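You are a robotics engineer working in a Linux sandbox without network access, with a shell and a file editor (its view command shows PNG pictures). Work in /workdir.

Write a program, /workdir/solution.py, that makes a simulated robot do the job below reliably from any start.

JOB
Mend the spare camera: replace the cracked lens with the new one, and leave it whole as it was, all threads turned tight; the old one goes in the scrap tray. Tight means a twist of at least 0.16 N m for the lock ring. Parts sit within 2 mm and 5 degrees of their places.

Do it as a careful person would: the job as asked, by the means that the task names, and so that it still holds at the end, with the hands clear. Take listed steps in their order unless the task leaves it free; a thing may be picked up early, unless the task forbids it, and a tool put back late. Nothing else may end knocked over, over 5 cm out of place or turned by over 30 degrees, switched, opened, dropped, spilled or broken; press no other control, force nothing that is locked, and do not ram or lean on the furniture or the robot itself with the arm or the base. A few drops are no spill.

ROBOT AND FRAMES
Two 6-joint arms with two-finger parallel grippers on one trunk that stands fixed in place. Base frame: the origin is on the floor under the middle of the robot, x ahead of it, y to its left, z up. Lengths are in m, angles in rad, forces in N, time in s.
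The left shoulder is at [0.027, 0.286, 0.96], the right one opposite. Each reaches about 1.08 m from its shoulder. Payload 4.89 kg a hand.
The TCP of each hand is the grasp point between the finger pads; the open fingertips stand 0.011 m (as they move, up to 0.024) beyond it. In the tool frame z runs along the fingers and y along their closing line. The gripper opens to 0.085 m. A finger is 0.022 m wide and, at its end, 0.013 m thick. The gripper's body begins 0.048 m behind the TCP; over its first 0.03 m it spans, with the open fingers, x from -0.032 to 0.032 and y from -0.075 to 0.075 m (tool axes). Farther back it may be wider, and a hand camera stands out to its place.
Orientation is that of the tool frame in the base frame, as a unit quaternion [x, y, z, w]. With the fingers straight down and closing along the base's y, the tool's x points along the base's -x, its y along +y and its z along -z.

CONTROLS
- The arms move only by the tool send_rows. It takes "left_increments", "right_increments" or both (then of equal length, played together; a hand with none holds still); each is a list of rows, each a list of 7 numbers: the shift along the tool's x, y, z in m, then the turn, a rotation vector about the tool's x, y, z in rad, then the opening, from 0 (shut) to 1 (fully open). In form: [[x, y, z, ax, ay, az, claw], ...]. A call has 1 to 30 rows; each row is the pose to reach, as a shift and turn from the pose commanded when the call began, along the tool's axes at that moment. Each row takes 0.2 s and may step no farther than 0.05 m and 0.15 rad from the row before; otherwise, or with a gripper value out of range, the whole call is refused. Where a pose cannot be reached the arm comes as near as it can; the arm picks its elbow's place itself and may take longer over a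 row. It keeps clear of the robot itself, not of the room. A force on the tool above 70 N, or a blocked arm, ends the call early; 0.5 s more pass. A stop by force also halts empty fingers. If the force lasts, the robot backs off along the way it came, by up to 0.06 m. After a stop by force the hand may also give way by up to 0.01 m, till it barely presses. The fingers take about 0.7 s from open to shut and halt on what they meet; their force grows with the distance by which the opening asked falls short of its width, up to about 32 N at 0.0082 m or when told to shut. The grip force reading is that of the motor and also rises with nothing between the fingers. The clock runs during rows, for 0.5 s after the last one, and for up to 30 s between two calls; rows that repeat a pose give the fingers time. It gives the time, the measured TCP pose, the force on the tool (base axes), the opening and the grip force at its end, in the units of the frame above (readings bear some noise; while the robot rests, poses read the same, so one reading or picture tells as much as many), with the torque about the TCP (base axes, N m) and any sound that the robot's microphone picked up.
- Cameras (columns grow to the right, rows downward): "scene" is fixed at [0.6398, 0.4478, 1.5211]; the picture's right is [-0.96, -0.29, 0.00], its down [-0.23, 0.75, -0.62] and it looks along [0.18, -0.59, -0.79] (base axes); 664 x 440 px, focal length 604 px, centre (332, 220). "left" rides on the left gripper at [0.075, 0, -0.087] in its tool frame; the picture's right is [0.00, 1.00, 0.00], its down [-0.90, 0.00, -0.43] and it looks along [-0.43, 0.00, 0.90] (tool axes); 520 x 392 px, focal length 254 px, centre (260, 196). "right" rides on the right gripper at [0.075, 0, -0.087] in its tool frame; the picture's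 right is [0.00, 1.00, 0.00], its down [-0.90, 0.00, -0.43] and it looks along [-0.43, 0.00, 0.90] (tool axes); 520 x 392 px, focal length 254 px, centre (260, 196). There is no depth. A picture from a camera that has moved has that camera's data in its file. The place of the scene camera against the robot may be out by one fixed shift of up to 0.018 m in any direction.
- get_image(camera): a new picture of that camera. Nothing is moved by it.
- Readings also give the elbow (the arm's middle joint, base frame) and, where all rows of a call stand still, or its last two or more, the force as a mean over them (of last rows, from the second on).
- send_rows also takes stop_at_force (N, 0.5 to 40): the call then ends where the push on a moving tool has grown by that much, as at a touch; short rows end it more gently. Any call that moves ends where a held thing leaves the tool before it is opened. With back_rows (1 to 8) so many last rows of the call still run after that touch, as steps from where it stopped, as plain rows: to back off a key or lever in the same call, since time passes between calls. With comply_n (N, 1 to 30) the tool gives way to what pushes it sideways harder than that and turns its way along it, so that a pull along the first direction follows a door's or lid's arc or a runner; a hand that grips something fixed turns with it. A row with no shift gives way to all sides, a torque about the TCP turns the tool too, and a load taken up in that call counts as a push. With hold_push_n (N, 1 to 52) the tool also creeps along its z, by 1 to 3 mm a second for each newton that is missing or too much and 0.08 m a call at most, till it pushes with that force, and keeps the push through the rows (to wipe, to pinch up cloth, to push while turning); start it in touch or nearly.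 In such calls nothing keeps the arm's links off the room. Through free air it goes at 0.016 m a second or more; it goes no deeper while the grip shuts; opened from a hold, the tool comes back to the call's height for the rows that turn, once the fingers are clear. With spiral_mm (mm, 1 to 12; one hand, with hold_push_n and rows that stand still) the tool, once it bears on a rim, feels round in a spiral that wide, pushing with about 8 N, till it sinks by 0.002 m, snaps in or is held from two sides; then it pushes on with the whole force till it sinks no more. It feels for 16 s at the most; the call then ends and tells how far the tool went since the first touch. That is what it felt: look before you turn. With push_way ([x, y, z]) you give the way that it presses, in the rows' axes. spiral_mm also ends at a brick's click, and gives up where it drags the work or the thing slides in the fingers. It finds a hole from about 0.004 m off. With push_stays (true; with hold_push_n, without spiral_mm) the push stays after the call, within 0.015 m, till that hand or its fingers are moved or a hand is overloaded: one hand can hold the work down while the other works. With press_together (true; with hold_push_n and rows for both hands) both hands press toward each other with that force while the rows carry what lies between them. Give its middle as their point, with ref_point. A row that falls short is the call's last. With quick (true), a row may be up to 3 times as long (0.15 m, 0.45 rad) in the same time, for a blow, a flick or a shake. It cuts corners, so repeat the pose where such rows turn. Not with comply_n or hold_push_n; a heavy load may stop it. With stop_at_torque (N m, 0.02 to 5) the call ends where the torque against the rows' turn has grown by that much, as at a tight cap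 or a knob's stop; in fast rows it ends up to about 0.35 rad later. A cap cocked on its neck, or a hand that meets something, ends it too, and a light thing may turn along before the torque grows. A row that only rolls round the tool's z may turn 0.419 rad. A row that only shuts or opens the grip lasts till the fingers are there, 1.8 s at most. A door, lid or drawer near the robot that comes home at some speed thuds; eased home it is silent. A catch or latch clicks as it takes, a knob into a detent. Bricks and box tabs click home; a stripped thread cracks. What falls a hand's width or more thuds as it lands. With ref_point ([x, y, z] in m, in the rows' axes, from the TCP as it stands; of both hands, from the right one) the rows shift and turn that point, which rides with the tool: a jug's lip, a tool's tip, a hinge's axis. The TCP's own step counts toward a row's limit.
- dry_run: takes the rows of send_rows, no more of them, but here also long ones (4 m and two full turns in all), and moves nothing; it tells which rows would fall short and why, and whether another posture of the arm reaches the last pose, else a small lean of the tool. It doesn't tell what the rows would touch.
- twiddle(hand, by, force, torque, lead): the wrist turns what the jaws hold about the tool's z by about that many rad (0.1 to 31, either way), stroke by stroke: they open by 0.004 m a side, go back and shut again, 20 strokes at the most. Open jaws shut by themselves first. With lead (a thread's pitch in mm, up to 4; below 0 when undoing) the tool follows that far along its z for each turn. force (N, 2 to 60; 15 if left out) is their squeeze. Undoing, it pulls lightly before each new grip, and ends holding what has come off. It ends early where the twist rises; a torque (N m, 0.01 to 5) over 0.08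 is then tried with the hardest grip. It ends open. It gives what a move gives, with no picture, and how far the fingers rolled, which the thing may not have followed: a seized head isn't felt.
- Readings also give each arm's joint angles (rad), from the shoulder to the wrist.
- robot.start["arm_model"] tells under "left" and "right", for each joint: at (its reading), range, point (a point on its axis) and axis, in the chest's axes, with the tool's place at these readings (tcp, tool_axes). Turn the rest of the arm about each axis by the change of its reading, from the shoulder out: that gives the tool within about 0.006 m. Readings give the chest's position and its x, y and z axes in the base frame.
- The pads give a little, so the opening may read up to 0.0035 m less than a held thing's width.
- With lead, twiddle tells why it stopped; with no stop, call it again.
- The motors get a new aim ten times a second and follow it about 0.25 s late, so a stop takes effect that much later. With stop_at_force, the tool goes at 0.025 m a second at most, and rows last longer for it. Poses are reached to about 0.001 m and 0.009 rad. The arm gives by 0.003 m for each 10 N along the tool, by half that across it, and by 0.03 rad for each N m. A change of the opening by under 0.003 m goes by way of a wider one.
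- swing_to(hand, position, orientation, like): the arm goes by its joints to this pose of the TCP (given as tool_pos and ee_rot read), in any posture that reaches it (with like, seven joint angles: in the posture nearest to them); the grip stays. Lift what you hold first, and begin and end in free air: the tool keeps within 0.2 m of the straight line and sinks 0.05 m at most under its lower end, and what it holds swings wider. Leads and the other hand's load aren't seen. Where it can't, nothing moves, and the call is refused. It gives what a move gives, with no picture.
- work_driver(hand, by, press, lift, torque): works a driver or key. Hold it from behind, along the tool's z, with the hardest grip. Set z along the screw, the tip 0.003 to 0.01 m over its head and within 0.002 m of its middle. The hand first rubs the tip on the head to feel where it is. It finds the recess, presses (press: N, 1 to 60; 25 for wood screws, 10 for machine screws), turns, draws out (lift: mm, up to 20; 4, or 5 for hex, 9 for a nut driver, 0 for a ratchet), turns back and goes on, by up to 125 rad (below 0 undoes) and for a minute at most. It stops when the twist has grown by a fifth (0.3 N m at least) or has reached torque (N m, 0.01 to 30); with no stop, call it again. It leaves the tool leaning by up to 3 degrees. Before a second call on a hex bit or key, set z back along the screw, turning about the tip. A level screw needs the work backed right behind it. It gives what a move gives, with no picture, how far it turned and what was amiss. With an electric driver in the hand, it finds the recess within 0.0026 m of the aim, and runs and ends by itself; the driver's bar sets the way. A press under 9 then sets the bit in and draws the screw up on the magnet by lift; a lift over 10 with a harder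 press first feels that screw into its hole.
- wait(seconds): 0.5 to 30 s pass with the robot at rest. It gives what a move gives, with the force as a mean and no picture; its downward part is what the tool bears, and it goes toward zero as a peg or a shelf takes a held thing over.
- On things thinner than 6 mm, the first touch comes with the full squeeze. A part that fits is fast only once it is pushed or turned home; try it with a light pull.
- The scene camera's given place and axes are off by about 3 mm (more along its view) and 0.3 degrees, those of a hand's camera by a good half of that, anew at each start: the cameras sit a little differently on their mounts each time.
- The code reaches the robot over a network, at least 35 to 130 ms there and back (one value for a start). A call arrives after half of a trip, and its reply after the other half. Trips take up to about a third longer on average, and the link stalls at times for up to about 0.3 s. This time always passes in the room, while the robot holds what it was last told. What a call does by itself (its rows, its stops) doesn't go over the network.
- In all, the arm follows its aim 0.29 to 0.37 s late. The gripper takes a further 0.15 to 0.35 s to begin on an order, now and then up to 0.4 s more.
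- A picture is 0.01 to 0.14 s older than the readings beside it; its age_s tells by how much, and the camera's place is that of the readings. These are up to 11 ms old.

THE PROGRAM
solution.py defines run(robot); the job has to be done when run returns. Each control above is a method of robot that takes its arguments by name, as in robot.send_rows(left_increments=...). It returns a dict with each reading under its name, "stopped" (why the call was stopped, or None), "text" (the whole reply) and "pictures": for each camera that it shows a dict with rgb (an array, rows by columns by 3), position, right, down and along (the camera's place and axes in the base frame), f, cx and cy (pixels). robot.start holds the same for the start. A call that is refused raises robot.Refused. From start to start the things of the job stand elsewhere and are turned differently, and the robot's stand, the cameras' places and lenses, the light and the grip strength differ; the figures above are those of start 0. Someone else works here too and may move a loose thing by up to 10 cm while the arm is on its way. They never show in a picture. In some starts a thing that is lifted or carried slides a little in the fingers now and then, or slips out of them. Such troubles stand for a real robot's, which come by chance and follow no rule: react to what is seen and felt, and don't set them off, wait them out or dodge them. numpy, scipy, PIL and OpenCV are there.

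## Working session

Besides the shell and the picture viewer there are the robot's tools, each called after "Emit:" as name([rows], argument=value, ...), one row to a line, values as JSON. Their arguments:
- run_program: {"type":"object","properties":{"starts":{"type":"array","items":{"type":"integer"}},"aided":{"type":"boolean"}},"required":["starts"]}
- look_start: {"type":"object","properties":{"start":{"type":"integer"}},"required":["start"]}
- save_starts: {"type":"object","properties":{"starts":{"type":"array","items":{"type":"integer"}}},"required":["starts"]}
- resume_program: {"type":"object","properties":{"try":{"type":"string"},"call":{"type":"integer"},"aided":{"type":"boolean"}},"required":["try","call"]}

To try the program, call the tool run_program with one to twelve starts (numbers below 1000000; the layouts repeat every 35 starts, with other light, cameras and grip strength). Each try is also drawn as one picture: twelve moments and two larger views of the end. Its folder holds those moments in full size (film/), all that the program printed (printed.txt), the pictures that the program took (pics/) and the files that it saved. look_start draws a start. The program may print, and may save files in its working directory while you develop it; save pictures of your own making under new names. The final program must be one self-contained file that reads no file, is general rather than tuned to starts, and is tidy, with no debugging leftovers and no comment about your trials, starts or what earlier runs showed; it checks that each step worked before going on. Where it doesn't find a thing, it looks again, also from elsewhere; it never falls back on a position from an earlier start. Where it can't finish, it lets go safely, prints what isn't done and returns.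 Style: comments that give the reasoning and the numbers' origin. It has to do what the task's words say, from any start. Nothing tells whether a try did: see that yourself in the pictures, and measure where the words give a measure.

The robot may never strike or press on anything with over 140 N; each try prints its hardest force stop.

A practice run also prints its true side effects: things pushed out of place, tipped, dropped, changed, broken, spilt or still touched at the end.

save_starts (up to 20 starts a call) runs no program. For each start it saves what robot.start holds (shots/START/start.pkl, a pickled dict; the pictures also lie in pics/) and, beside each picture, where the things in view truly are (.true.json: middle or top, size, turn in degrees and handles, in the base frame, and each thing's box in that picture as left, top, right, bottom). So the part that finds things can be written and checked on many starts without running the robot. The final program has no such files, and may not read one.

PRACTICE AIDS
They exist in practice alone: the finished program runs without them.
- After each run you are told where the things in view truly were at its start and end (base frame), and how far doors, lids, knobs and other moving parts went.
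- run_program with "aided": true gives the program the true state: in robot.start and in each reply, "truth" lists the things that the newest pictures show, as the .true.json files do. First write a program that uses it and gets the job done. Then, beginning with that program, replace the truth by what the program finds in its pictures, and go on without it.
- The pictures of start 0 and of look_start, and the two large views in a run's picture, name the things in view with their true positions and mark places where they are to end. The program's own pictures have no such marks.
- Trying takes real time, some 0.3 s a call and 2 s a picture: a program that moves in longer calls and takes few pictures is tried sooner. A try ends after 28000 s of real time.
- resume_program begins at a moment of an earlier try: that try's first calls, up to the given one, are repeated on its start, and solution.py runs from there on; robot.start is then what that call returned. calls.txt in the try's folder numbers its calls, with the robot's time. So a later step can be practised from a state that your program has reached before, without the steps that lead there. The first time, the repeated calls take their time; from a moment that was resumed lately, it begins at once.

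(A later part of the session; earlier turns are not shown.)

```bash
cd /workdir && ls dev runs && wc -l dev/p*.py && cat dev/p1_vision.py
```

```text
dev:
base.py
fit0.py
mk.sh
mont.py
p1_vision.py
p2_arm.py
p3_job.py
p9_log.py
show.sh
t1.py
t2.py
t3.py
t4.py
t5.py
t6.py
t7.py
t8.py
t9.py
vt1.py

runs:
003_start0
004_start4
005_start4
006_start4
007_start0
008_start4
009_start4
010_start4
011_start4
012_start0
013_start0
  464 dev/p1_vision.py
  177 dev/p2_arm.py
  451 dev/p3_job.py
   31 dev/p9_log.py
 1123 total
"""Replace the cracked lens of the spare camera.

The camera is bolted to the desk, looking up. Its lens stands loose in the bore
of a threaded neck; the orange hood sits over the lens; the blue lock ring
passes over the hood and clamps the hood's flange to the neck. So: unscrew the
ring, set ring and hood aside, put the old lens in the tray, then seat the new
lens, the hood and the ring, and turn the ring tight.

All places come from pictures. Lengths are in m, angles in rad, forces in N.
"""
from dataclasses import dataclass

import cv2
import numpy as np
from scipy.ndimage import map_coordinates
from scipy.optimize import least_squares
from scipy.spatial.transform import Rotation

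UP = np.array([0.0, 0.0, 1.0])


# --------------------------------------------------------------------------
# The parts
# --------------------------------------------------------------------------

@dataclass(frozen=True)
class Part:
    """A round part. Its place is its foot, the middle of its underside.

    Sizes are the parts' own, as measured in close pictures. The circles
    (radius, height over the foot) are the edges that bound its coloured area.
    """
    name: str
    colour: str
    height: float
    width: float    # across the place where the fingers hold it
    outer: tuple    # circles of its outline
    inner: tuple    # circles of the hole seen through it
    grip: float     # TCP over the foot when held
    entry: float    # foot over the desk where it first meets the camera
    seat: float     # foot over the desk where it comes to rest on the camera


# The fingertips reach 0.021 past the TCP at the ring's width and 0.024 at the
# lens's. The grips keep them 3 mm above the desk (ring), the flange (hood) or
# the neck (lens), and otherwise cover as much of the part as they can.
RING = Part("lock ring", "blue", 0.015, 0.0495,
            ((0.0244, 0.015), (0.0244, 0.0)), ((0.0178, 0.015), (0.0208, 0.0)),
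            grip=0.0235, entry=0.073, seat=0.0457)
HOOD = Part("lens hood", "orange", 0.028, 0.035,
            ((0.0176, 0.028), (0.020, 0.0)), ((0.0156, 0.028), (0.0106, 0.0172)),
            grip=0.030, entry=0.061, seat=0.045)
# Only the lens's chrome rim stands out from the dark desk.
OLD_LENS, NEW_LENS = (
    Part(name, "chrome", 0.028, 0.028,
         ((0.0137, 0.028), (0.0137, 0.027)), ((0.0113, 0.028),),
         grip=0.0385, entry=0.045, seat=0.033)
    for name in ("cracked lens", "new lens"))

RING_HOME = 0.0412      # the ring's foot over the desk when it is screwed down
THREAD_PITCH = 1.5      # mm a turn
TRAY_SIZE = (0.100, 0.075)
TRAY_RIM, TRAY_FLOOR = 0.022, 0.004

# On the whole camera the ring hides the hood's flange and the hood the ring's hole.
MOUNTED_HOOD = Part(HOOD.name, HOOD.colour, HOOD.height, HOOD.width,
                    ((0.0176, 0.028), (0.0176, 0.0112)), HOOD.inner,
                    HOOD.grip, HOOD.entry, HOOD.seat)
MOUNTED_RING = Part(RING.name, RING.colour, RING.height, RING.width,
                    RING.outer, (), RING.grip, RING.entry, RING_HOME)

# Hue range (degrees) and least saturation of the three plastics, wide enough
# for the cameras' colour casts. The lens's navy glass lies above 232 degrees.
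COLOURS = {"orange": (12, 42, 0.5), "blue": (205, 232, 0.36), "red": (-15, 10, 0.42)}


# --------------------------------------------------------------------------
# Pictures
# --------------------------------------------------------------------------

def unit(vector):
    return vector / np.linalg.norm(vector, axis=-1, keepdims=True)


def sample(image, pixels):
    return map_coordinates(image, [pixels[..., 1], pixels[..., 0]], order=1, mode="nearest")


class View:
    """A picture with its camera. `mount` is the camera's shift and turn
    against its given place, in its own axes; rows from `clear_rows` on may
    show the fingers."""

    def __init__(self, picture, mount=np.zeros(6), clear_rows=None):
        self.rgb = np.asarray(picture["rgb"], np.float32)
        self.hsv = cv2.cvtColor(self.rgb / 255, cv2.COLOR_RGB2HSV)
        self.given_place = np.array(picture["position"], float)
        self.given_axes = np.array([picture[k] for k in ("right", "down", "along")], float)
        self.focal = picture["f"]
        self.centre = np.array([picture["cx"], picture["cy"]]) - 0.5
        self.size = np.array(self.rgb.shape[1::-1])
        self.clear_rows = clear_rows or self.size[1]
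        self.set_mount(mount)

    def set_mount(self, mount):
        self.place = self.given_place + mount[:3] @ self.given_axes
        self.axes = Rotation.from_rotvec(mount[3:]).as_matrix().T @ self.given_axes

    def project(self, points):
        local = (points - self.place) @ self.axes.T
        return self.focal * local[..., :2] / np.maximum(local[..., 2:], 1e-3) + self.centre

    def ray(self, pixels):
        flat = (np.asarray(pixels, float) - self.centre) / self.focal
        return unit(flat @ self.axes[:2] + self.axes[2])

    def on_plane(self, pixels, z):
        ray = self.ray(pixels)
        return self.place + ray * (z - self.place[2]) / np.minimum(ray[..., 2:], -1e-3)

    def shows(self, pixels, margin=0):
        return np.all((pixels >= margin) & (pixels <= self.size - 1 - margin), axis=-1)

    def mask(self, colour):
        low, high, saturation = COLOURS[colour]
        hue = (self.hsv[..., 0] + 60) % 360 - 60
        return ((hue >= low) & (hue <= high) & (self.hsv[..., 1] > saturation)
                & (self.hsv[..., 2] > 0.12)).astype(np.uint8)

    def contrast(self, colour):
        """A picture that is high on the part and mixes linearly across its edge."""
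        if colour == "chrome":
            return self.rgb.mean(axis=2)
        warmth = self.rgb[..., 0] - self.rgb[..., 2]
        return warmth if colour == "orange" else -warmth

    def blobs(self, colour, least=20):
        """The pixels of each patch of that colour, the largest first."""
        mask = cv2.morphologyEx(self.mask(colour), cv2.MORPH_CLOSE, np.ones((3, 3), np.uint8))
        count, labels, stats, _ = cv2.connectedComponentsWithStats(mask)
        large = [i for i in range(1, count) if stats[i, cv2.CC_STAT_AREA] >= least]
        large.sort(key=lambda i: -stats[i, cv2.CC_STAT_AREA])
        return [np.argwhere(labels == i)[:, ::-1].astype(np.float32) for i in large[:12]]

    def from_above(self, image, grid):
        """The image laid over a grid of points, and which of them it shows."""
        pixels = self.project(grid).astype(np.float32)
        seen = self.shows(pixels, 2) & (pixels[..., 1] < self.clear_rows)
        return cv2.remap(image, pixels[..., 0], pixels[..., 1], cv2.INTER_LINEAR,
                         borderMode=cv2.BORDER_REPLICATE), seen


def level_grid(middle, z, reach, cell):
    steps = np.arange(-reach, reach + cell / 2, cell)
    x, y = np.meshgrid(middle[0] + steps, middle[1] + steps, indexing="ij")
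    return np.dstack([x, y, np.full_like(x, z)])


# --------------------------------------------------------------------------
# Fitting a round part to its edges
# --------------------------------------------------------------------------

ANGLES = np.linspace(0, 2 * np.pi, 72, endpoint=False)
CIRCLE = np.column_stack([np.cos(ANGLES), np.sin(ANGLES), np.zeros(len(ANGLES))])


@dataclass
class Pose:
    foot: np.ndarray
    axis: np.ndarray
    quality: float = 0.0    # share of the outline that lies on a matching edge

    def place(self, points):
        """Points given about the part's foot and axis, in the base frame."""
        side = unit(np.cross(self.axis, np.eye(3)[np.argmin(np.abs(self.axis))]))
        return self.foot + points @ np.array([side, np.cross(self.axis, side), self.axis])

    def moved(self, shift, turn=np.zeros(3)):
        return Pose(self.foot + shift, Rotation.from_rotvec(turn).apply(self.axis))

    @property
    def tilt(self):
        return np.arccos(np.clip(self.axis[2], -1, 1))


def upright(xy, z):
    return Pose(np.array([xy[0], xy[1], z]), UP)


def outline(view, part, pose):
    """The points of the part's circles that bound it in this view (base frame),
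    and their normals in the picture, pointing off the part."""
    circles = [(radius, height, side) for side, group in ((1, part.outer), (-1, part.inner))
               for radius, height in group]
    points = np.array([pose.place(CIRCLE * r + UP * h) for r, h, _ in circles])
    pixels = view.project(points)
    along = np.roll(pixels, -1, axis=1) - np.roll(pixels, 1, axis=1)
    normals = unit(along[..., ::-1] * [1, -1] + 1e-9)
    bounds = np.zeros(points.shape[:2], bool)
    hull = cv2.convexHull(pixels[:len(part.outer)].reshape(-1, 2).astype(np.float32),
                          returnPoints=False)
    bounds.ravel()[hull.ravel()] = True
    for i, (_, _, side) in enumerate(circles):
        normals[i] *= side * np.sign(np.sum(normals[i] * (pixels[i] - pixels[i].mean(axis=0))))
        if side < 0:
            # The hole's border is where the sight line passes through all inner circles.
            bounds[i] = True
            rays = points[i] - view.place
            for radius, height in part.inner:
                middle = pose.foot + pose.axis * height
                depth = ((middle - view.place) @ pose.axis) / (rays @ pose.axis + 1e-12)
                off_axis = np.linalg.norm(view.place + rays * depth[:, None] - middle, axis=1)
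                bounds[i] &= off_axis < radius + 1e-6
    return points[bounds], normals[bounds]


def find_edges(view, part, pose, reach):
    """Where the picture shows the part's edge within `reach` pixels of its
    outline: model points, edge pixels, normals, and the outline's point count."""
    points, normals = outline(view, part, pose)
    pixels = view.project(points)
    steps = np.arange(-reach - 1, reach + 1.01, 0.25)
    profiles = sample(view.contrast(part.colour),
                      pixels[:, None] + steps[:, None] * normals[:, None])
    drop = profiles[:, :-8] - profiles[:, 8:]       # over two pixels
    peak = drop.argmax(axis=1)
    index = np.arange(drop.shape[1])
    weight = np.clip(drop - 0.6 * drop.max(axis=1, keepdims=True), 0, None)
    weight *= np.abs(index - peak[:, None]) <= 6
    edges = pixels + normals * (weight @ steps[4:-4] / (weight.sum(axis=1) + 1e-9))[:, None]
    # A step of 12 grey levels is well above the cameras' grain.
    good = (drop.max(axis=1) > 12) & (peak > 0) & (peak < index[-1]) & view.shows(edges, 2)
    if part.colour != "chrome":
        mask = view.mask(part.colour).astype(np.float32)
        good &= sample(mask, edges - 2 * normals) > 0.5
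    return points[good], edges[good], normals[good], len(points)


def misfit(view, points, edges, normals):
    return np.sum((view.project(points) - edges) * normals, axis=1)


def best_shift(view, part, pose, shifts):
    """The pose moved by the one of these shifts that lays its outline best on edges."""
    points, normals = outline(view, part, pose)
    pixels = view.project(points + shifts[:, None])
    image = view.contrast(part.colour)
    drop = sample(image, pixels - 1.5 * normals) - sample(image, pixels + 1.5 * normals)
    return pose.moved(shifts[np.clip(drop, -20, 40).sum(axis=1).argmax()])


def shifts_in_plane(first, second, reach, step=0.001):
    steps = np.arange(-reach, reach + step / 2, step)
    return (steps[:, None, None] * first + steps[:, None] * second).reshape(-1, 3)


def fit(view, part, guess, slack, frame=np.eye(3)):
    """The part's pose near a guess. `slack` is how far the guess may be out:
    three shifts and two tilts, along and about the rows of `frame`."""
    slack = np.asarray(slack, float)

    def pose_at(values):
        change = values * slack
        return guess.moved(change[:3] @ frame, change[3:] @ frame[:2])

    values = np.zeros(5)
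    for reach in (4, 2.5, 1.5):
        start = pose_at(values)
        points, edges, normals, total = find_edges(view, part, start, reach)
        if len(points) < 15:
            return Pose(guess.foot, guess.axis)

        def errors(trial, start=start, points=points, edges=edges, normals=normals):
            pose = pose_at(trial)
            turn = Rotation.from_rotvec(np.cross(start.axis, pose.axis))
            moved = pose.foot + turn.apply(points - start.foot)
            # Neighbouring edge points err together, so the guess counts for more
            # than their 0.3 pixel scatter alone would suggest.
            return np.concatenate([misfit(view, moved, edges, normals), 0.6 * trial])

        result = least_squares(errors, values, loss="soft_l1", f_scale=0.5, max_nfev=15)
        values = result.x
    pose = pose_at(values)
    pose.quality = np.sum(np.abs(result.fun[:-5]) < 1.0) / total
    return pose


def fit_standing(view, part, foot, reach=0.006, rise=0.0005):
    """The pose of a part that stands upright within `reach` of `foot`."""
    guess = best_shift(view, part, Pose(foot, UP), shifts_in_plane(*np.eye(3)[:2], reach))
    return fit(view, part, guess, (0.005, 0.005, rise, 0.005, 0.005))


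def calibrate(views, base):
    """The spare camera's base (its axis at desk height) and the hand camera's
    mounting error together, from views of the whole camera from several sides.

    A shift of the hand camera turns with the hand and the true place does not,
    which tells the two apart. The mount is good to about 2 mm and 3 mrad.
    """
    slack = np.array([0.01] * 3 + [0.002] * 3 + [0.003] * 3)
    values = np.zeros(9)
    for reach in (8, 5, 2.5, 1.5):
        start = values * slack
        found = []
        for view in views:
            view.set_mount(start[3:])
            for part in (MOUNTED_HOOD, MOUNTED_RING):
                pose = Pose(base + start[:3] + UP * part.seat, UP)
                found.append((view, *find_edges(view, part, pose, reach)))

        def errors(trial, start=start, found=found):
            change = trial * slack
            for view in views:
                view.set_mount(change[3:])
            return np.concatenate(
                [misfit(view, points + change[:3] - start[:3], edges, normals)
                 for view, points, edges, normals, _ in found] + [trial])

        result = least_squares(errors, values, loss="soft_l1", f_scale=0.5, max_nfev=25)
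        values = result.x
    quality = np.sum(np.abs(result.fun[:-9]) < 1.0) / sum(item[-1] for item in found)
    return base + values[:3] * slack[:3], values[3:] * slack[3:], quality


# --------------------------------------------------------------------------
# Finding things
# --------------------------------------------------------------------------

def sight_camera(view):
    """The ray to the spare camera's ring and hood, and their distance as told
    by their size, or None: an orange patch with a blue one of like size round it."""
    best, best_area = None, 0
    rings = view.blobs("blue", 15)
    for hood in view.blobs("orange", 25):
        middle, radius = cv2.minEnclosingCircle(hood)
        for ring in rings:
            ring_middle, ring_radius = cv2.minEnclosingCircle(ring)
            near = np.linalg.norm(np.subtract(middle, ring_middle)) < 1.4 * ring_radius
            both = np.vstack([hood, ring])
            if (near and 0.5 < radius / ring_radius < 1.3 and len(hood) > 1.3 * radius ** 2
                    and view.shows(both, 2).all() and len(both) > best_area):
                best, best_area = both, len(both)
    if best is None:
        return None
    rays = view.ray(best)
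    ray = unit(rays.mean(axis=0))
    level = np.cross(ray, UP)
    level = unit(level) if np.linalg.norm(level) > 0.05 else view.axes[0]
    return ray, RING.width / (np.ptp(rays @ level) + 0.5 / view.focal)


def rough_base(views):
    """The spare camera's base from whichever views show it, or None. A ray is
    good to about 1 % of the distance, a distance from size to about 8 %."""
    weights, pull = np.zeros((3, 3)), np.zeros(3)
    for view in views:
        sighting = sight_camera(view)
        if sighting:
            ray, distance = sighting
            along = np.outer(ray, ray)
            weight = ((np.eye(3) - along) / 0.01 ** 2 + along / 0.08 ** 2) / distance ** 2
            weights += weight
            pull += weight @ (view.place + ray * distance)
    if not weights.any():
        return None
    return np.linalg.solve(weights, pull) - UP * (RING_HOME + RING.height)


def lens_spots(view, near, z, reach):
    """Feet of what may be a lens standing at height z: seen from straight above,
    a rim of its size that is brighter than both the glass and the surroundings."""
    grid = level_grid(near, z + NEW_LENS.height, reach + 0.02, 0.001)
    grey, seen = view.from_above(view.contrast("chrome"), grid)

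    def at(radius, angle):
        shift = np.float32([[1, 0, radius * np.cos(angle)], [0, 1, radius * np.sin(angle)]])
        return cv2.warpAffine(grey, shift, grey.shape[::-1], borderMode=cv2.BORDER_REPLICATE)

    score = np.zeros_like(grey)
    for angle in ANGLES[::4]:
        rim = at(12.5, angle)       # mm, as the grid's cells
        beside = np.maximum(at(8, angle), at(17, angle))
        score += np.clip((rim - beside) / (rim + 20), -0.15, 0.3) / (0.3 * len(ANGLES[::4]))
    score = cv2.GaussianBlur(score, (0, 0), 1.0) * seen
    spots = []
    for _ in range(20):
        i, j = np.unravel_index(score.argmax(), score.shape)
        if score[i, j] < 0.3:
            break
        rim = view.project(grid[i, j] + 0.0125 * CIRCLE)
        glass = view.project(grid[i, j] + np.vstack([0.004 * CIRCLE, 0.008 * CIRCLE]))
        blueness = view.contrast("blue") / (view.rgb[..., 2] + 20)
        navy = np.percentile(sample(blueness, glass), 75) - np.median(sample(blueness, rim))
        # A grey rim round a bluer glass: this rules out keys, screws and the plastics.
        if np.median(sample(view.hsv[..., 1], rim)) < 0.45 and navy > 0.08:
            spots.append(grid[i, j] - UP * NEW_LENS.height)
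        cv2.circle(score, (int(j), int(i)), 20, 0, -1)
    return spots


def is_cracked(view, pose):
    """Cracks are thin bright lines from the glass's middle outward; a lamp's
    glint is one spot. So count the peaks along two circles on the glass."""
    counts = []
    for radius in (0.005, 0.0075):
        pixels = view.project(pose.place(CIRCLE * radius + UP * (NEW_LENS.height - 0.0005)))
        grey = sample(view.contrast("chrome"), pixels)
        bright = grey - np.maximum(np.roll(grey, 4), np.roll(grey, -4)) > 15
        counts.append(np.sum(bright & ~np.roll(bright, 1)))
    return min(counts) >= 3


def find_tray(view, desk):
    """The tray's middle (at desk height) and the bearing of its long side, or None."""
    for blob in view.blobs("red", 150):
        # Seen at a slant, the walls widen its outline evenly about half their height.
        points = view.on_plane(blob, desk + 0.6 * TRAY_RIM)[:, :2].astype(np.float32)
        ray = view.ray(blob.mean(axis=0))
        widening = TRAY_RIM * np.linalg.norm(ray[:2]) / max(-ray[2], 0.2)
        corners = cv2.boxPoints(cv2.minAreaRect(points))
        sides = sorted((corners[1] - corners[0], corners[2] - corners[1]),
                       key=lambda side: -np.linalg.norm(side))
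        error = np.linalg.norm(sides, axis=1) - TRAY_SIZE
        if np.all((error > -0.012) & (error < 0.014 + widening)):
            return np.append(corners.mean(axis=0), desk), np.arctan2(sides[0][1], sides[0][0])
    return None


class DeskMap:
    """How far each point of the desk is from anything that is not bare desk.

    Bare desk is smooth and colourless, though glare and shadow change its
    brightness, and it is one stretch, which ends at the desk's edge.
    """
    CELL = 0.002

    def __init__(self, views, middle, reach, ignore=None):
        self.grid = level_grid(middle, middle[2], reach, self.CELL)
        bare = np.zeros(self.grid.shape[:2], bool)
        for view in views:
            smooth = cv2.GaussianBlur(view.rgb, (0, 0), 1.2)
            grey = np.log(smooth.mean(axis=2) + 25)
            slope = np.hypot(cv2.Sobel(grey, cv2.CV_32F, 1, 0), cv2.Sobel(grey, cv2.CV_32F, 0, 1)) / 8
            tint = (smooth.max(axis=2) - smooth.min(axis=2)) / (smooth.max(axis=2) + 25)
            busy = ((slope > 0.022) | (tint > 0.3)).astype(np.uint8)
            if ignore is not None:
                hull = cv2.convexHull(view.project(ignore).astype(np.int32))
                cv2.fillConvexPoly(busy, hull, 0)
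                cv2.polylines(busy, [hull], True, 0, 9)
            busy, seen = view.from_above(busy.astype(np.float32), self.grid)
            count, labels = cv2.connectedComponents((seen & (busy < 0.3)).astype(np.uint8),
                                                    connectivity=4)
            # The desk is the largest smooth stretch close to the middle.
            close = np.linalg.norm(self.grid - middle, axis=2) < 0.11
            areas = np.bincount(labels[close], minlength=count)[1:]
            if areas.any():
                bare |= labels == 1 + areas.argmax()
        bare[[0, -1], :] = bare[:, [0, -1]] = False
        self.room = cv2.distanceTransform(bare.astype(np.uint8), cv2.DIST_L2, 5) * self.CELL

    def room_at(self, points):
        cells = (points[..., :2] - self.grid[0, 0, :2]) / self.CELL
        return sample(self.room, cells[..., ::-1])
```

```bash
cd /workdir && cat dev/p2_arm.py dev/p9_log.py dev/mk.sh
```

```text
# --------------------------------------------------------------------------
# Moving an arm
# --------------------------------------------------------------------------

class Unfinished(Exception):
    """The job cannot go on; the text says why."""


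class Dropped(Exception):
    """The part is no longer between the fingers."""


FULL_OPENING = 0.085
# Shift per 0.2 s row. The arm's error grows with its speed: about 2 mm after
# FAST rows, 0.5 mm after SLOW ones.
FAST, CARRY, BRISK, SLOW = 0.04, 0.02, 0.005, 0.002
TURN_STEP = 0.14            # the limit is 0.15 rad a row
# From the robot's arm model: upper arm plus forearm, the wrist's sideways and
# forward offsets, and the wrist's centre to the TCP.
ARM_LENGTH, WRIST_SIDEWAYS, WRIST_FORWARD, HAND_LENGTH = 0.817, 0.127, 0.100, 0.242
HAND_CAMERA = np.array([0.075, 0.0, -0.087])
FINGER_ROW = 228            # open fingers show below this row of a hand picture


def tool_turn(yaw, lean):
    """Fingers down, then leaned away from the hand camera about their closing
    line, then turned about the vertical. Flat pads hold an upright cylinder at
    any such lean, and a lean outward lengthens the reach."""
    return Rotation.from_euler("ZY", [yaw, np.pi - lean])


class Arm:
    """One arm. Rows count from the commanded pose, so that pose is tracked here."""

    def __init__(self, robot, hand):
        self.robot, self.hand = robot, hand
        self.side = 1 if hand == "left" else -1
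        self.shoulder = (np.array(robot.start["arm_model"][hand]["point"][0])
                         + robot.start["chest position"])
        self.mount = np.zeros(6)
        self.held = None
        self.reply = robot.start
        self.opening = min(self.read("width"), FULL_OPENING)
        self.take_measured_pose()

    def read(self, name):
        return self.reply[f"{self.hand}_{name}"]

    @property
    def tcp(self):
        return np.array(self.read("tool_pos"))

    @property
    def turn(self):
        return Rotation.from_quat(self.read("ee_rot"))

    def take_measured_pose(self):
        self.aim, self.aim_turn = self.tcp, self.turn
        _, closing, fingers = self.turn.as_matrix().T
        yaw = np.arctan2(-closing[0], closing[1])
        # The joints tell which way round the wrist is wound.
        joints = self.read("joint angles")
        wound = self.side * (joints[-1] - joints[0])
        self.yaw = yaw + 2 * np.pi * np.round((wound - yaw) / (2 * np.pi))
        self.lean = np.arctan2(fingers[:2] @ [np.cos(yaw), np.sin(yaw)], -fingers[2])

    def bearing(self, point):
        """The direction of the arm's plane when its wrist is over that point."""
        dx, dy = (point - self.shoulder)[:2]
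        return np.arctan2(dy, dx) + self.side * np.arcsin(min(1, WRIST_SIDEWAYS / np.hypot(dx, dy)))

    def spare_reach(self, tcp, yaw=0.0, lean=0.0):
        """How far the arm is from being stretched straight at this pose."""
        fingers = np.array([np.sin(lean) * np.cos(yaw), np.sin(lean) * np.sin(yaw), -np.cos(lean)])
        wrist = tcp - HAND_LENGTH * fingers
        bearing = self.bearing(wrist)
        outward = np.array([np.cos(bearing), np.sin(bearing), 0.0])
        offset = wrist - self.shoulder
        link = unit(np.array([-fingers[2], fingers @ outward]))
        return ARM_LENGTH - np.linalg.norm([offset @ outward, offset[2]] - WRIST_FORWARD * link)

    def send(self, rows, **options):
        self.reply = self.robot.send_rows(**{f"{self.hand}_increments": rows}, **options)

    def row(self, tcp, turn):
        back = self.aim_turn.inv()
        values = [*back.apply(tcp - self.aim), *(back * turn).as_rotvec(), self.opening / FULL_OPENING]
        return [float(value) for value in values]

    def check_hold(self):
        # The opening may read 3.5 mm under a held thing's width.
        if self.held and self.read("width") < self.held.width - 0.006:
            part, self.held = self.held, None
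            raise Dropped(part.name)

    def go(self, tcp, yaw=None, lean=None, step=FAST, opening=None, guard=None, rest=0):
        """Move in a straight line. With `guard` (N) stop at a touch; `rest` rows
        let the arm come to rest for a picture. True if it got there."""
        begin = np.array([*self.aim, self.yaw, self.lean])
        end = np.array([*tcp, self.yaw if yaw is None else yaw, self.lean if lean is None else lean])
        if opening is not None:
            self.opening = min(opening, FULL_OPENING)
        count = int(np.ceil(max(np.linalg.norm((end - begin)[:3]) / step,
                                np.linalg.norm((end - begin)[3:]) / TURN_STEP, 1)))
        path = [begin + (end - begin) * (i + 1) / count for i in range(count)] + [end] * rest
        # At most 20 rows a call, so that no row turns by more than half a circle.
        for first in range(0, len(path), 20):
            poses = path[first:first + 20]
            self.send([self.row(pose[:3], tool_turn(*pose[3:])) for pose in poses],
                      **({"stop_at_force": guard} if guard else {}))
            if self.reply["stopped"] or np.linalg.norm(self.tcp - poses[-1][:3]) > 0.006:
                self.take_measured_pose()
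                self.check_hold()
                return False
            self.aim, (self.yaw, self.lean) = poses[-1][:3], poses[-1][3:]
            self.aim_turn = tool_turn(self.yaw, self.lean)
            self.check_hold()
        if step <= BRISK:
            # After slow rows the reading is near the true commanded pose; this
            # works off the error that stops leave in the tracked one.
            self.aim = self.aim + 0.5 * (self.tcp - self.aim)
            drift = (self.turn * self.aim_turn.inv()).as_rotvec()
            self.aim_turn = Rotation.from_rotvec(0.5 * drift) * self.aim_turn
        return True

    def go_to_height(self, z, **options):
        return self.go([*self.aim[:2], z], **options)

    def set_fingers(self, opening):
        self.opening = min(opening, FULL_OPENING)
        self.send([self.row(self.aim, self.aim_turn)] * 2)
        if self.reply["stopped"]:
            self.take_measured_pose()

    def grasp(self, part):
        """Shut the fingers; True if what they hold is as wide as the part."""
        self.set_fingers(0.0)
        if abs(self.read("width") - part.width) < 0.004:
            self.held = part
        return self.held is not None

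    def release(self, gap=0.007):
        self.held = None
        self.set_fingers(self.read("width") + 2 * gap)

    def feel_in(self, spiral_mm):
        """Press straight down and circle till the held part finds its fit."""
        down = [float(value) for value in self.turn.inv().apply(-UP)]
        self.send([self.row(self.aim, self.aim_turn)] * 3,
                  hold_push_n=8, spiral_mm=spiral_mm, push_way=down)
        self.take_measured_pose()
        self.check_hold()

    def twiddle(self, by, torque):
        """Turn the ring, following its thread. How far it went, and why it stopped."""
        self.reply = self.robot.twiddle(hand=self.hand, by=by, force=30, torque=torque,
                                        lead=float(np.sign(by) * THREAD_PITCH))
        self.take_measured_pose()
        self.opening = min(self.read("width"), FULL_OPENING)
        return abs(float(self.reply.get("fingers rolled", 0))), self.reply["stopped"] or ""

    def look(self):
        picture = self.robot.get_image(camera=self.hand)["pictures"][self.hand]
        return View(picture, self.mount, FINGER_ROW)

    def vantage(self, point, distance):
        """A pose (tcp, yaw, lean) whose picture shows the point from that far,
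        well above the fingers: 0.17 rad off the tool's axis is about row 125."""
        sight = np.array([-np.sin(0.17), 0.0, np.cos(0.17)])
        for lean in np.arange(0, 1.0, 0.05):
            yaw = self.bearing(point) if lean else 0.0
            tcp = point - tool_turn(yaw, lean).apply(HAND_CAMERA + distance * sight)
            if self.spare_reach(tcp, yaw, lean) > 0.012:
                break
        return tcp, yaw, lean


_run = run
class _Log:
    def __init__(s, r):
        s.r=r; s.start=r.start; s.Refused=r.Refused; s.n=0; s.last=r.start; s.h='right'; s.prev={}
    def __getattr__(s, name):
        def call(**kw):
            rep=getattr(s.r,name)(**kw); s.n+=1
            if name=='get_image':
                out=[]
                for x in rep.get('truth') or []:
                    if 'centre' in x and x['name'] in ('new lens','cracked lens','lens hood','lock ring','scrap tray'):
                        k={'new lens':'N','cracked lens':'C','lens hood':'H','lock ring':'R','scrap tray':'T'}[x['name']]
                        v=(tuple(x['centre']),x['tilt'])
                        rel=np.array(x['centre'])-s.last[s.h+'_tool_pos']
                        if s.prev.get(k)!=v: out.append('%s%s t%s y%s'%(k,x['centre'],x['tilt'],x['yaw'])+(' rel%s'%np.round(rel*1e3,1).tolist() if np.linalg.norm(rel)<0.05 else ''))
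                        s.prev[k]=v
                print('#%d pic %s'%(s.n,kw['camera']),' '.join(out))
                return rep
            if name=='dry_run': return rep
            h=s.h=kw.get('hand') or ('left' if 'left_increments' in kw else 'right' if 'right_increments' in kw else s.h)
            s.last=rep
            opt={k:v for k,v in kw.items() if not k.endswith('increments') and k not in('hand','push_way')}
            ex=[l for l in rep['text'].split('\n') if not l.startswith(('left_','right_','clock','chest','right joints','left joints'))]
            ex=' | '.join(ex).replace("the force on the tool changed by as much as was asked; the commanded pose now lies on the row's line, as far along as the tool got",'TOUCH')
            print('#%d %s %s t%.0f %s F%s w%.1f %s %s'%(s.n,name[:4],h[0],rep['clock'],rep[h+'_tool_pos'],rep[h+'_ft_force'],rep[h+'_width']*1e3,opt or '',ex))
            return rep
        return call
def run(robot):
    _run(_Log(robot))
cd /workdir; cat dev/p1_vision.py dev/p2_arm.py dev/p3_job.py $( [ "$1" = final ] || echo dev/p9_log.py) > solution.py; python3 -m py_compile solution.py
```

```bash
cd /workdir && cat dev/p3_job.py
```

```text
# --------------------------------------------------------------------------
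# The job
# --------------------------------------------------------------------------

TRAVEL = 0.110          # TCP over the desk: a held ring clears the hood by 13 mm
FINGER_REACH = 0.024    # the fingertips past the TCP, at most
FINGER_GAP = 0.009      # between an open finger and the part
TOUCH = 3.0             # N; the force readings scatter by 0.5
LEAST_SPARE_REACH = 0.005
TIGHT = 0.32            # N m, twice what the job asks, as the readings scatter by 0.03
ATTEMPTS = 6


class Job:
    def __init__(self, robot):
        self.robot = robot
        self.arms = [Arm(robot, hand) for hand in ("right", "left")]
        self.arm = self.arms[0]     # the arm that works on the camera
        self.base = None            # the spare camera's axis, at desk height
        self.tray = None
        self.last_seen = {}         # part name -> foot

    @property
    def desk(self):
        return self.base[2]

    def over(self, point, height):
        return np.array([point[0], point[1], self.desk + height])

    # ---- getting about ----

    def travel(self, arm, tcp, yaw, lean, rest=0):
        """Up, across and down, clear of the camera and of all that lies on the desk."""
        level = self.desk + TRAVEL
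        step = CARRY if arm.held else FAST
        if arm.aim[2] < level - 0.002:
            arm.go_to_height(level, step=BRISK if arm.held else CARRY)
        across = np.array([tcp[0], tcp[1], max(tcp[2], level)])
        there = arm.go(across, yaw, lean, step=step, rest=rest if tcp[2] >= level else 0)
        if there and tcp[2] < level:
            there = arm.go(tcp, step=0.01, guard=2 * TOUCH, rest=rest)
        return there

    def stand_by(self, arm):
        """Back in front of its own shoulder, out of the other arm's way."""
        if self.base is not None and arm.aim[2] < self.desk + TRAVEL - 0.002:
            arm.go_to_height(self.desk + TRAVEL, step=CARRY)
        arm.go(arm.shoulder + [0.42, -0.06 * arm.side, 0.10], 0.0, 0.0)

    def look_at(self, arm, point, distance):
        if not arm.held:
            arm.opening = FULL_OPENING
        self.travel(arm, *arm.vantage(point, distance), rest=1)
        return arm.look()

    def survey(self):
        """Views of the desk round the camera, each taken when asked for."""
        inward = unit((self.arm.shoulder - self.base) * [1, 1, 0])
        sideways = np.cross(UP, inward)
        for shift in (0 * inward, 0.12 * inward, 0.18 * sideways, -0.18 * sideways, -0.10 * inward):
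            yield self.look_at(self.arm, self.base + shift, 0.30)
        self.stand_by(self.arm)
        yield View(self.robot.get_image(camera="scene")["pictures"]["scene"])

    # ---- finding the camera ----

    def sightings(self):
        """Sets of views that may show the spare camera: the first pictures, then
        new ones with the arms out of the way, then from the hands leaning out."""
        yield [View(picture) for picture in self.robot.start["pictures"].values()]
        for arm in self.arms:
            self.stand_by(arm)
        scene = View(self.robot.get_image(camera="scene")["pictures"]["scene"])
        yield [scene] + [arm.look() for arm in self.arms]
        for yaw in (0.5, 0.0):
            for arm in self.arms:
                arm.go(arm.shoulder + [0.55, -0.20 * arm.side, 0.12], -arm.side * yaw, 0.45, rest=1)
            yield [arm.look() for arm in self.arms]

    def find_camera(self):
        for views in self.sightings():
            self.base = rough_base(views)
            if self.base is not None and self.measure_camera(views):
                return
        raise Unfinished("the spare camera was not found")

    def measure_camera(self, far_views):
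        """Choose the arm, and find the camera's axis to a few tenths of a millimetre."""
        # Everything but the old lens's last trip is done by one arm. The new
        # lens decides between two that both reach the camera with ease.
        lens = [spot for view in far_views[:1] for spot in lens_spots(view, self.base, self.desk, 0.3)]

        def fitness(arm):
            spare = arm.spare_reach(self.over(self.base, TRAVEL))
            to_lens = arm.spare_reach(self.over(lens[0], TRAVEL)) if lens else 0.0
            return min(spare, 0.03) + 0.1 * to_lens + 0.001 * spare

        self.arm = max(self.arms, key=fitness)
        for distance in (0.28, 0.20):
            self.arm = max(self.arms, key=fitness) if distance > 0.25 else self.arm
            for other in self.arms:
                if other is not self.arm:
                    self.stand_by(other)
            view = self.look_at(self.arm, self.over(self.base, 0.06), distance)
            if sight_camera(view) is None:
                return False
            self.base = rough_base([*far_views, view])
        guess = fit_standing(view, MOUNTED_HOOD, self.over(self.base, HOOD.seat), 0.02, 0.015)
        self.base = guess.foot - UP * HOOD.seat
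        arm, views = self.arm, [view]
        # One leaning view settles the height; the turned ones the axis.
        bearing = arm.bearing(self.base)
        slanted = self.over(self.base, 0.06) - tool_turn(bearing, 0.5).apply([0, 0, 0.075])
        arm.go(slanted, bearing, 0.5, rest=2)
        views.append(arm.look())
        for yaw in (1.8, 0.0, -1.8):
            arm.go(self.over(self.base, TRAVEL), yaw, 0.0, rest=2)
            views.append(arm.look())
        self.base, mount, quality = calibrate(views, self.base)
        print(f"camera at {self.base.round(4)}, {arm.hand} arm, fit {quality:.2f}, mount {(mount * 1e3).round(1)}")
        if quality < 0.45:
            return False
        arm.mount = mount
        return True

    # ---- finding the loose things ----

    def find_tray(self):
        for view in self.survey():
            found = find_tray(view, self.desk)
            if found:
                self.tray = found
                return
        raise Unfinished("the scrap tray was not found")

    def in_tray(self, point):
        if self.tray is None:
            return False
        middle, bearing = self.tray
        local = Rotation.from_euler("z", -bearing).apply(point - middle)
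        return np.all(np.abs(local[:2]) < np.array(TRAY_SIZE) / 2)

    def candidates(self, view, part):
        """Rough feet of what may be that part standing on the desk."""
        if part.colour == "chrome":
            return [spot for spot in lens_spots(view, self.base, self.desk, 0.38)
                    if np.linalg.norm(spot - self.base) > 0.04 and not self.in_tray(spot)]
        spots = []
        for blob in view.blobs(part.colour, 60):
            points = view.on_plane(blob, self.desk + part.height / 2).astype(np.float32)
            middle, radius = cv2.minEnclosingCircle(points[:, :2].copy())
            if 0.6 < 2 * radius / part.width < 1.9 and np.linalg.norm(middle - self.base[:2]) < 0.5:
                spots.append(self.over(middle, 0.0))
        return spots

    def confirm(self, view, part, spot):
        pose = fit_standing(view, part, spot, 0.012)
        if pose.quality < 0.55:
            return None
        if part.colour == "chrome" and is_cracked(view, pose) != (part is OLD_LENS):
            return None
        return pose

    def find_part(self, arm, part):
        """The part's pose on the desk, and the close view that shows it."""
        def views():
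            if part.name in self.last_seen:
                yield self.look_at(arm, self.over(self.last_seen[part.name], 0.0), 0.25)
            yield from self.survey()

        for view in views():
            for spot in self.candidates(view, part)[:3]:
                close = view
                off_middle = np.linalg.norm(view.project(spot) - [view.centre[0], 125])
                if np.linalg.norm(view.place - spot) > 0.27 or off_middle > 35:
                    close = self.look_at(arm, spot, 0.25)
                    spot = min(self.candidates(close, part), default=spot,
                               key=lambda other: np.linalg.norm(other - spot))
                pose = self.confirm(close, part, spot)
                if pose:
                    self.last_seen[part.name] = pose.foot
                    return pose, close
        raise Unfinished(f"the {part.name} was not found")

    # ---- choosing how to hold ----

    def least_lean(self, arm, point, yaw=None):
        """The least lean that lets the arm travel over that point."""
        yaw = arm.bearing(point) if yaw is None else yaw
        for lean in np.arange(0, 0.8, 0.025):
            if arm.spare_reach(self.over(point, TRAVEL), yaw, lean) > LEAST_SPARE_REACH:
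                return lean
        return np.inf

    def best_stance(self, arm, part, foot, desk_map):
        """The yaw and lean that leave the fingers most room and lean the least."""
        out = part.width / 2 + FINGER_GAP
        # A finger is 22 mm wide; its links, higher up, stand out by 30 mm more.
        prints = np.array([[x, side * (out + y), 0] for side in (-1, 1)
                           for x in (-0.011, 0.011) for y in (0.003, 0.013, 0.03)])
        best = None
        for yaw in np.arange(-1.5, 1.51, 0.15):
            lean = self.least_lean(arm, foot, yaw)
            turn = Rotation.from_euler("z", yaw)
            room = desk_map.room_at(foot + turn.apply(prints))
            # The hand's body is 0.15 m across and must pass the camera's hood.
            body = foot + turn.apply([[0, y, 0] for y in (-0.075, -0.05, 0.05, 0.075)])
            passing = np.linalg.norm((body - self.base)[:, :2], axis=1).min()
            cost = (3 * lean + 0.1 * abs(yaw) + 100 * np.clip(0.01 - room, 0, None).mean()
                    + 30 * max(0.0, 0.05 - passing))
            if best is None or cost < best[0]:
                best = cost, yaw, lean
        if not np.isfinite(best[0]):
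            raise Unfinished(f"the {part.name} is out of reach")
        return best[1:]

    def free_spots(self, part):
        """Stances (foot, yaw) on bare desk near the camera, the best first."""
        views = [view for view, _ in zip(self.survey(), range(2))]
        desk_map = DeskMap(views, self.base, 0.26)
        points = desk_map.grid[::3, ::3].reshape(-1, 3)
        room = desk_map.room_at(points)
        distance = np.linalg.norm(points - self.base, axis=1)
        cost = distance + 4 * np.clip(0.07 - room, 0, None)
        spots = []
        for i in np.argsort(cost):
            if (room[i] > part.width / 2 + 0.012 and distance[i] > 0.09
                    and all(np.linalg.norm(points[i] - other) > 0.05 for other, _ in spots)
                    and self.arm.spare_reach(self.over(points[i], TRAVEL)) > 0.015):
                spots.append((points[i], self.best_stance(self.arm, part, points[i], desk_map)[0]))
                if len(spots) == 3:
                    break
        if not spots:
            raise Unfinished(f"no free place on the desk for the {part.name}")
        return spots

    # ---- picking up and putting down ----

    def held_pose(self, arm):
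        """Where the held part is now, since it may have slid in the fingers.
        The pads keep it centred between them and leave the other ways free."""
        part, view = arm.held, arm.look()
        closing = arm.turn.apply([0, 1, 0])
        frame = np.array([np.cross(closing, UP), closing, UP])
        guess = Pose(arm.tcp - UP * part.grip, UP)
        best = None
        for start in (guess, best_shift(view, part, guess, shifts_in_plane(frame[0], UP, 0.014))):
            pose = fit(view, part, start, (0.004, 0.0005, 0.004, 0.01, 0.08), frame)
            if best is None or pose.quality > best.quality:
                best = pose
        print("  held", part.name, ((best.foot - guess.foot) @ frame.T * 1e3).round(1), (best.axis @ frame.T).round(3), round(best.quality, 2))
        return best if best.quality > 0.4 else guess

    def pick_from_desk(self, arm, part):
        """Someone may move the part meanwhile, so look again from just above it
        and once more before the fingers shut."""
        for _ in range(ATTEMPTS):
            pose, view = self.find_part(arm, part)
            own_outline = np.vstack([pose.place(CIRCLE * part.outer[-1][0] + UP * height)
                                     for height in (0, part.height)])
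            yaw, lean = self.best_stance(arm, part, pose.foot,
                                         DeskMap([view], pose.foot, 0.11, own_outline))
            arm.opening = part.width + 2 * FINGER_GAP
            above = self.over(pose.foot, part.height + FINGER_REACH + 0.008)
            if not self.travel(arm, above, yaw, lean, rest=1):
                continue
            pose = fit_standing(arm.look(), part, pose.foot, 0.004)
            if pose.quality < 0.45:
                continue
            # A leaning fingertip reaches lower with its corner.
            grip = self.over(pose.foot, part.grip + 0.005 * lean)
            if not arm.go(grip, step=0.003, guard=TOUCH):
                continue
            pose = fit_standing(arm.look(), part, pose.foot, 0.004)
            if pose.quality < 0.45 or np.linalg.norm((pose.foot - arm.tcp)[:2]) > 0.003:
                continue
            if arm.grasp(part):
                arm.go_to_height(self.desk + TRAVEL, step=0.01)
                return
            arm.set_fingers(part.width + 2 * FINGER_GAP)
        raise Unfinished(f"the {part.name} could not be picked up")

    def pick_from_camera(self, arm, part, yaw=0.0, lean=0.0):
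        for _ in range(3):
            arm.opening = part.width + 2 * FINGER_GAP
            grip = self.over(self.base, part.seat + part.grip + 0.005 * lean)
            self.travel(arm, grip + UP * 0.012, yaw, lean)
            if arm.go(grip, step=SLOW, guard=TOUCH) and arm.grasp(part):
                self.draw_off(arm)
                return
            arm.set_fingers(part.width + 2 * FINGER_GAP)
        raise Unfinished(f"the {part.name} could not be taken from the camera")

    def draw_off(self, arm):
        """Lift the held part straight off the camera; it should come freely."""
        for _ in range(3):
            if arm.go(self.over(self.base, TRAVEL), step=0.003, guard=12):
                return
        raise Unfinished(f"the {arm.held.name} sticks on the camera")

    def put_down(self, arm, spot, yaw, lean, gap=0.007):
        """Lower the held part till it stands at `spot`, and let go. False, with
        the part still held, if it meets something else or nothing."""
        part = arm.held
        self.travel(arm, self.over(spot, TRAVEL), yaw, lean, rest=1)
        offset = self.held_pose(arm).foot - arm.tcp
        goal = spot - offset
        touched = not (arm.go(goal + UP * 0.012, step=BRISK, guard=TOUCH)
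                       and arm.go(goal - UP * 0.012, step=SLOW, guard=TOUCH))
        if not touched or arm.tcp[2] > goal[2] + 0.008:
            return False
        self.last_seen[part.name] = spot
        arm.release(gap)
        arm.go_to_height(self.desk + TRAVEL, step=0.01)
        return True

    def set_aside(self, spots):
        part = self.arm.held
        for spot, yaw in spots:
            if self.put_down(self.arm, spot, yaw, 0.0):
                return
        raise Unfinished(f"the {part.name} could not be set down")

    # ---- the steps ----

    def reach_round_ring(self, foot_height):
        arm = self.arm
        arm.opening = RING.width + 2 * 0.007
        grip = self.over(self.base, foot_height + RING.grip - 0.001)
        self.travel(arm, grip + UP * 0.010, 0.0, 0.0)
        if not arm.go(grip, step=0.0015, guard=2 * TOUCH):
            raise Unfinished("the fingers do not get round the lock ring")

    def unscrew_ring(self):
        """Ends with the ring free of its thread, in the hand."""
        arm = self.arm
        self.reach_round_ring(RING_HOME)
        for torque in (0.6, 0.6, 0.8, 0.8, 1.0):
            _, reason = arm.twiddle(-31, torque)
            if "come off" in reason:
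                arm.held, arm.opening = RING, 0.0
                return
        raise Unfinished("the lock ring does not come off")

    def remove_ring(self):
        spots = self.free_spots(RING)
        self.unscrew_ring()
        self.draw_off(self.arm)
        self.set_aside(spots)

    def remove_hood(self):
        spots = self.free_spots(HOOD)
        self.pick_from_camera(self.arm, HOOD)
        self.set_aside(spots)

    def scrap_old_lens(self):
        self.find_tray()
        middle, long_side = self.tray

        def lean_needed(arm):
            return max(self.least_lean(arm, point) for point in (self.base, middle))

        # The other arm takes over only if it saves a good deal of lean.
        arm = min(self.arms, key=lambda arm: lean_needed(arm) + 0.2 * (arm is not self.arm))
        lean = lean_needed(arm)
        if not np.isfinite(lean):
            raise Unfinished("the scrap tray is out of reach")
        if arm is not self.arm:
            self.stand_by(self.arm)
        self.pick_from_camera(arm, OLD_LENS, arm.bearing(self.base) if lean else 0.0, lean)
        # Open along the tray's length, as far as the reach allows.
        yaws = [yaw for yaw in np.arange(-1.6, 1.61, 0.1)
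                if self.least_lean(arm, middle, yaw) <= lean] or [arm.bearing(middle)]
        yaw = min(yaws, key=lambda yaw: abs(np.cos(yaw - long_side)))
        if not self.put_down(arm, middle + UP * TRAY_FLOOR, yaw, lean, gap=0.004):
            raise Unfinished("the cracked lens could not be set in the tray")
        if arm is not self.arm:
            self.stand_by(arm)

    def seat(self, arm):
        """Lower the held part onto the camera and let go; False if it will not go."""
        part = arm.held
        yaw = arm.bearing(self.base) if arm.lean > 0.02 else 0.0
        self.travel(arm, self.over(self.base, TRAVEL), yaw, arm.lean, rest=1)
        for attempt in range(3):
            pose = self.held_pose(arm)
            offset = pose.foot - arm.tcp
            goal = self.over(self.base, part.seat) - offset
            entry = self.over(self.base, part.entry) - offset
            arm.go(entry + UP * 0.006, step=BRISK, guard=TOUCH)
            for _ in range(3):
                arm.go(goal - UP * 0.004, step=0.0012, guard=TOUCH)
                print("  above seat", round((arm.tcp[2] - goal[2]) * 1e3, 1))
                if arm.tcp[2] < goal[2] + 0.0025:
                    arm.release()
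                    return True
                arm.feel_in(3 + attempt)
                goal[:2] = arm.tcp[:2]
            arm.go_to_height(self.desk + TRAVEL, step=BRISK, rest=1)
        return False

    def pose_on_camera(self, part, height):
        arm = self.arm
        self.travel(arm, self.over(self.base, TRAVEL), 0.0, 0.0, rest=2)
        view = arm.look()
        pose = fit(view, part, Pose(self.over(self.base, height), UP), (0.0005, 0.0005, 0.004, 0.03, 0.03))
        print("  on camera", part.name, ((pose.foot - self.over(self.base, height)) * 1e3).round(1), round(pose.tilt, 3), round(pose.quality, 2))
        return pose

    def fit_part(self, part):
        self.pick_from_desk(self.arm, part)
        if not self.seat(self.arm):
            raise Unfinished(f"the {part.name} does not go on")
        self.pose_on_camera(MOUNTED_RING if part is RING else part, part.seat)

    def tighten_ring(self):
        self.reach_round_ring(RING.seat)
        for _ in range(4):
            _, reason = self.arm.twiddle(31, TIGHT)
            if "torque" in reason:
                break
        self.pose_on_camera(MOUNTED_RING, RING_HOME)

    def steps(self):
        return [("find the camera", self.find_camera),
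                ("take off the lock ring", self.remove_ring),
                ("take off the hood", self.remove_hood),
                ("put the cracked lens in the tray", self.scrap_old_lens),
                ("put in the new lens", lambda: self.fit_part(NEW_LENS)),
                ("put the hood back", lambda: self.fit_part(HOOD)),
                ("put the lock ring back", lambda: self.fit_part(RING)),
                ("tighten the lock ring", self.tighten_ring)]


def run(robot):
    job = Job(robot)
    steps = job.steps()
    while steps:
        try:
            steps[0][1]()
        except (Unfinished, Dropped) as trouble:
            print(f"Stopped: {trouble!r}. Not done: " + "; ".join(name for name, _ in steps))
            if isinstance(trouble, Dropped):
                robot.wait(seconds=3)
                for view in job.survey():
                    pass
            break
        print("Done:", steps.pop(0)[0])
    job.stand_by(job.arm)
```

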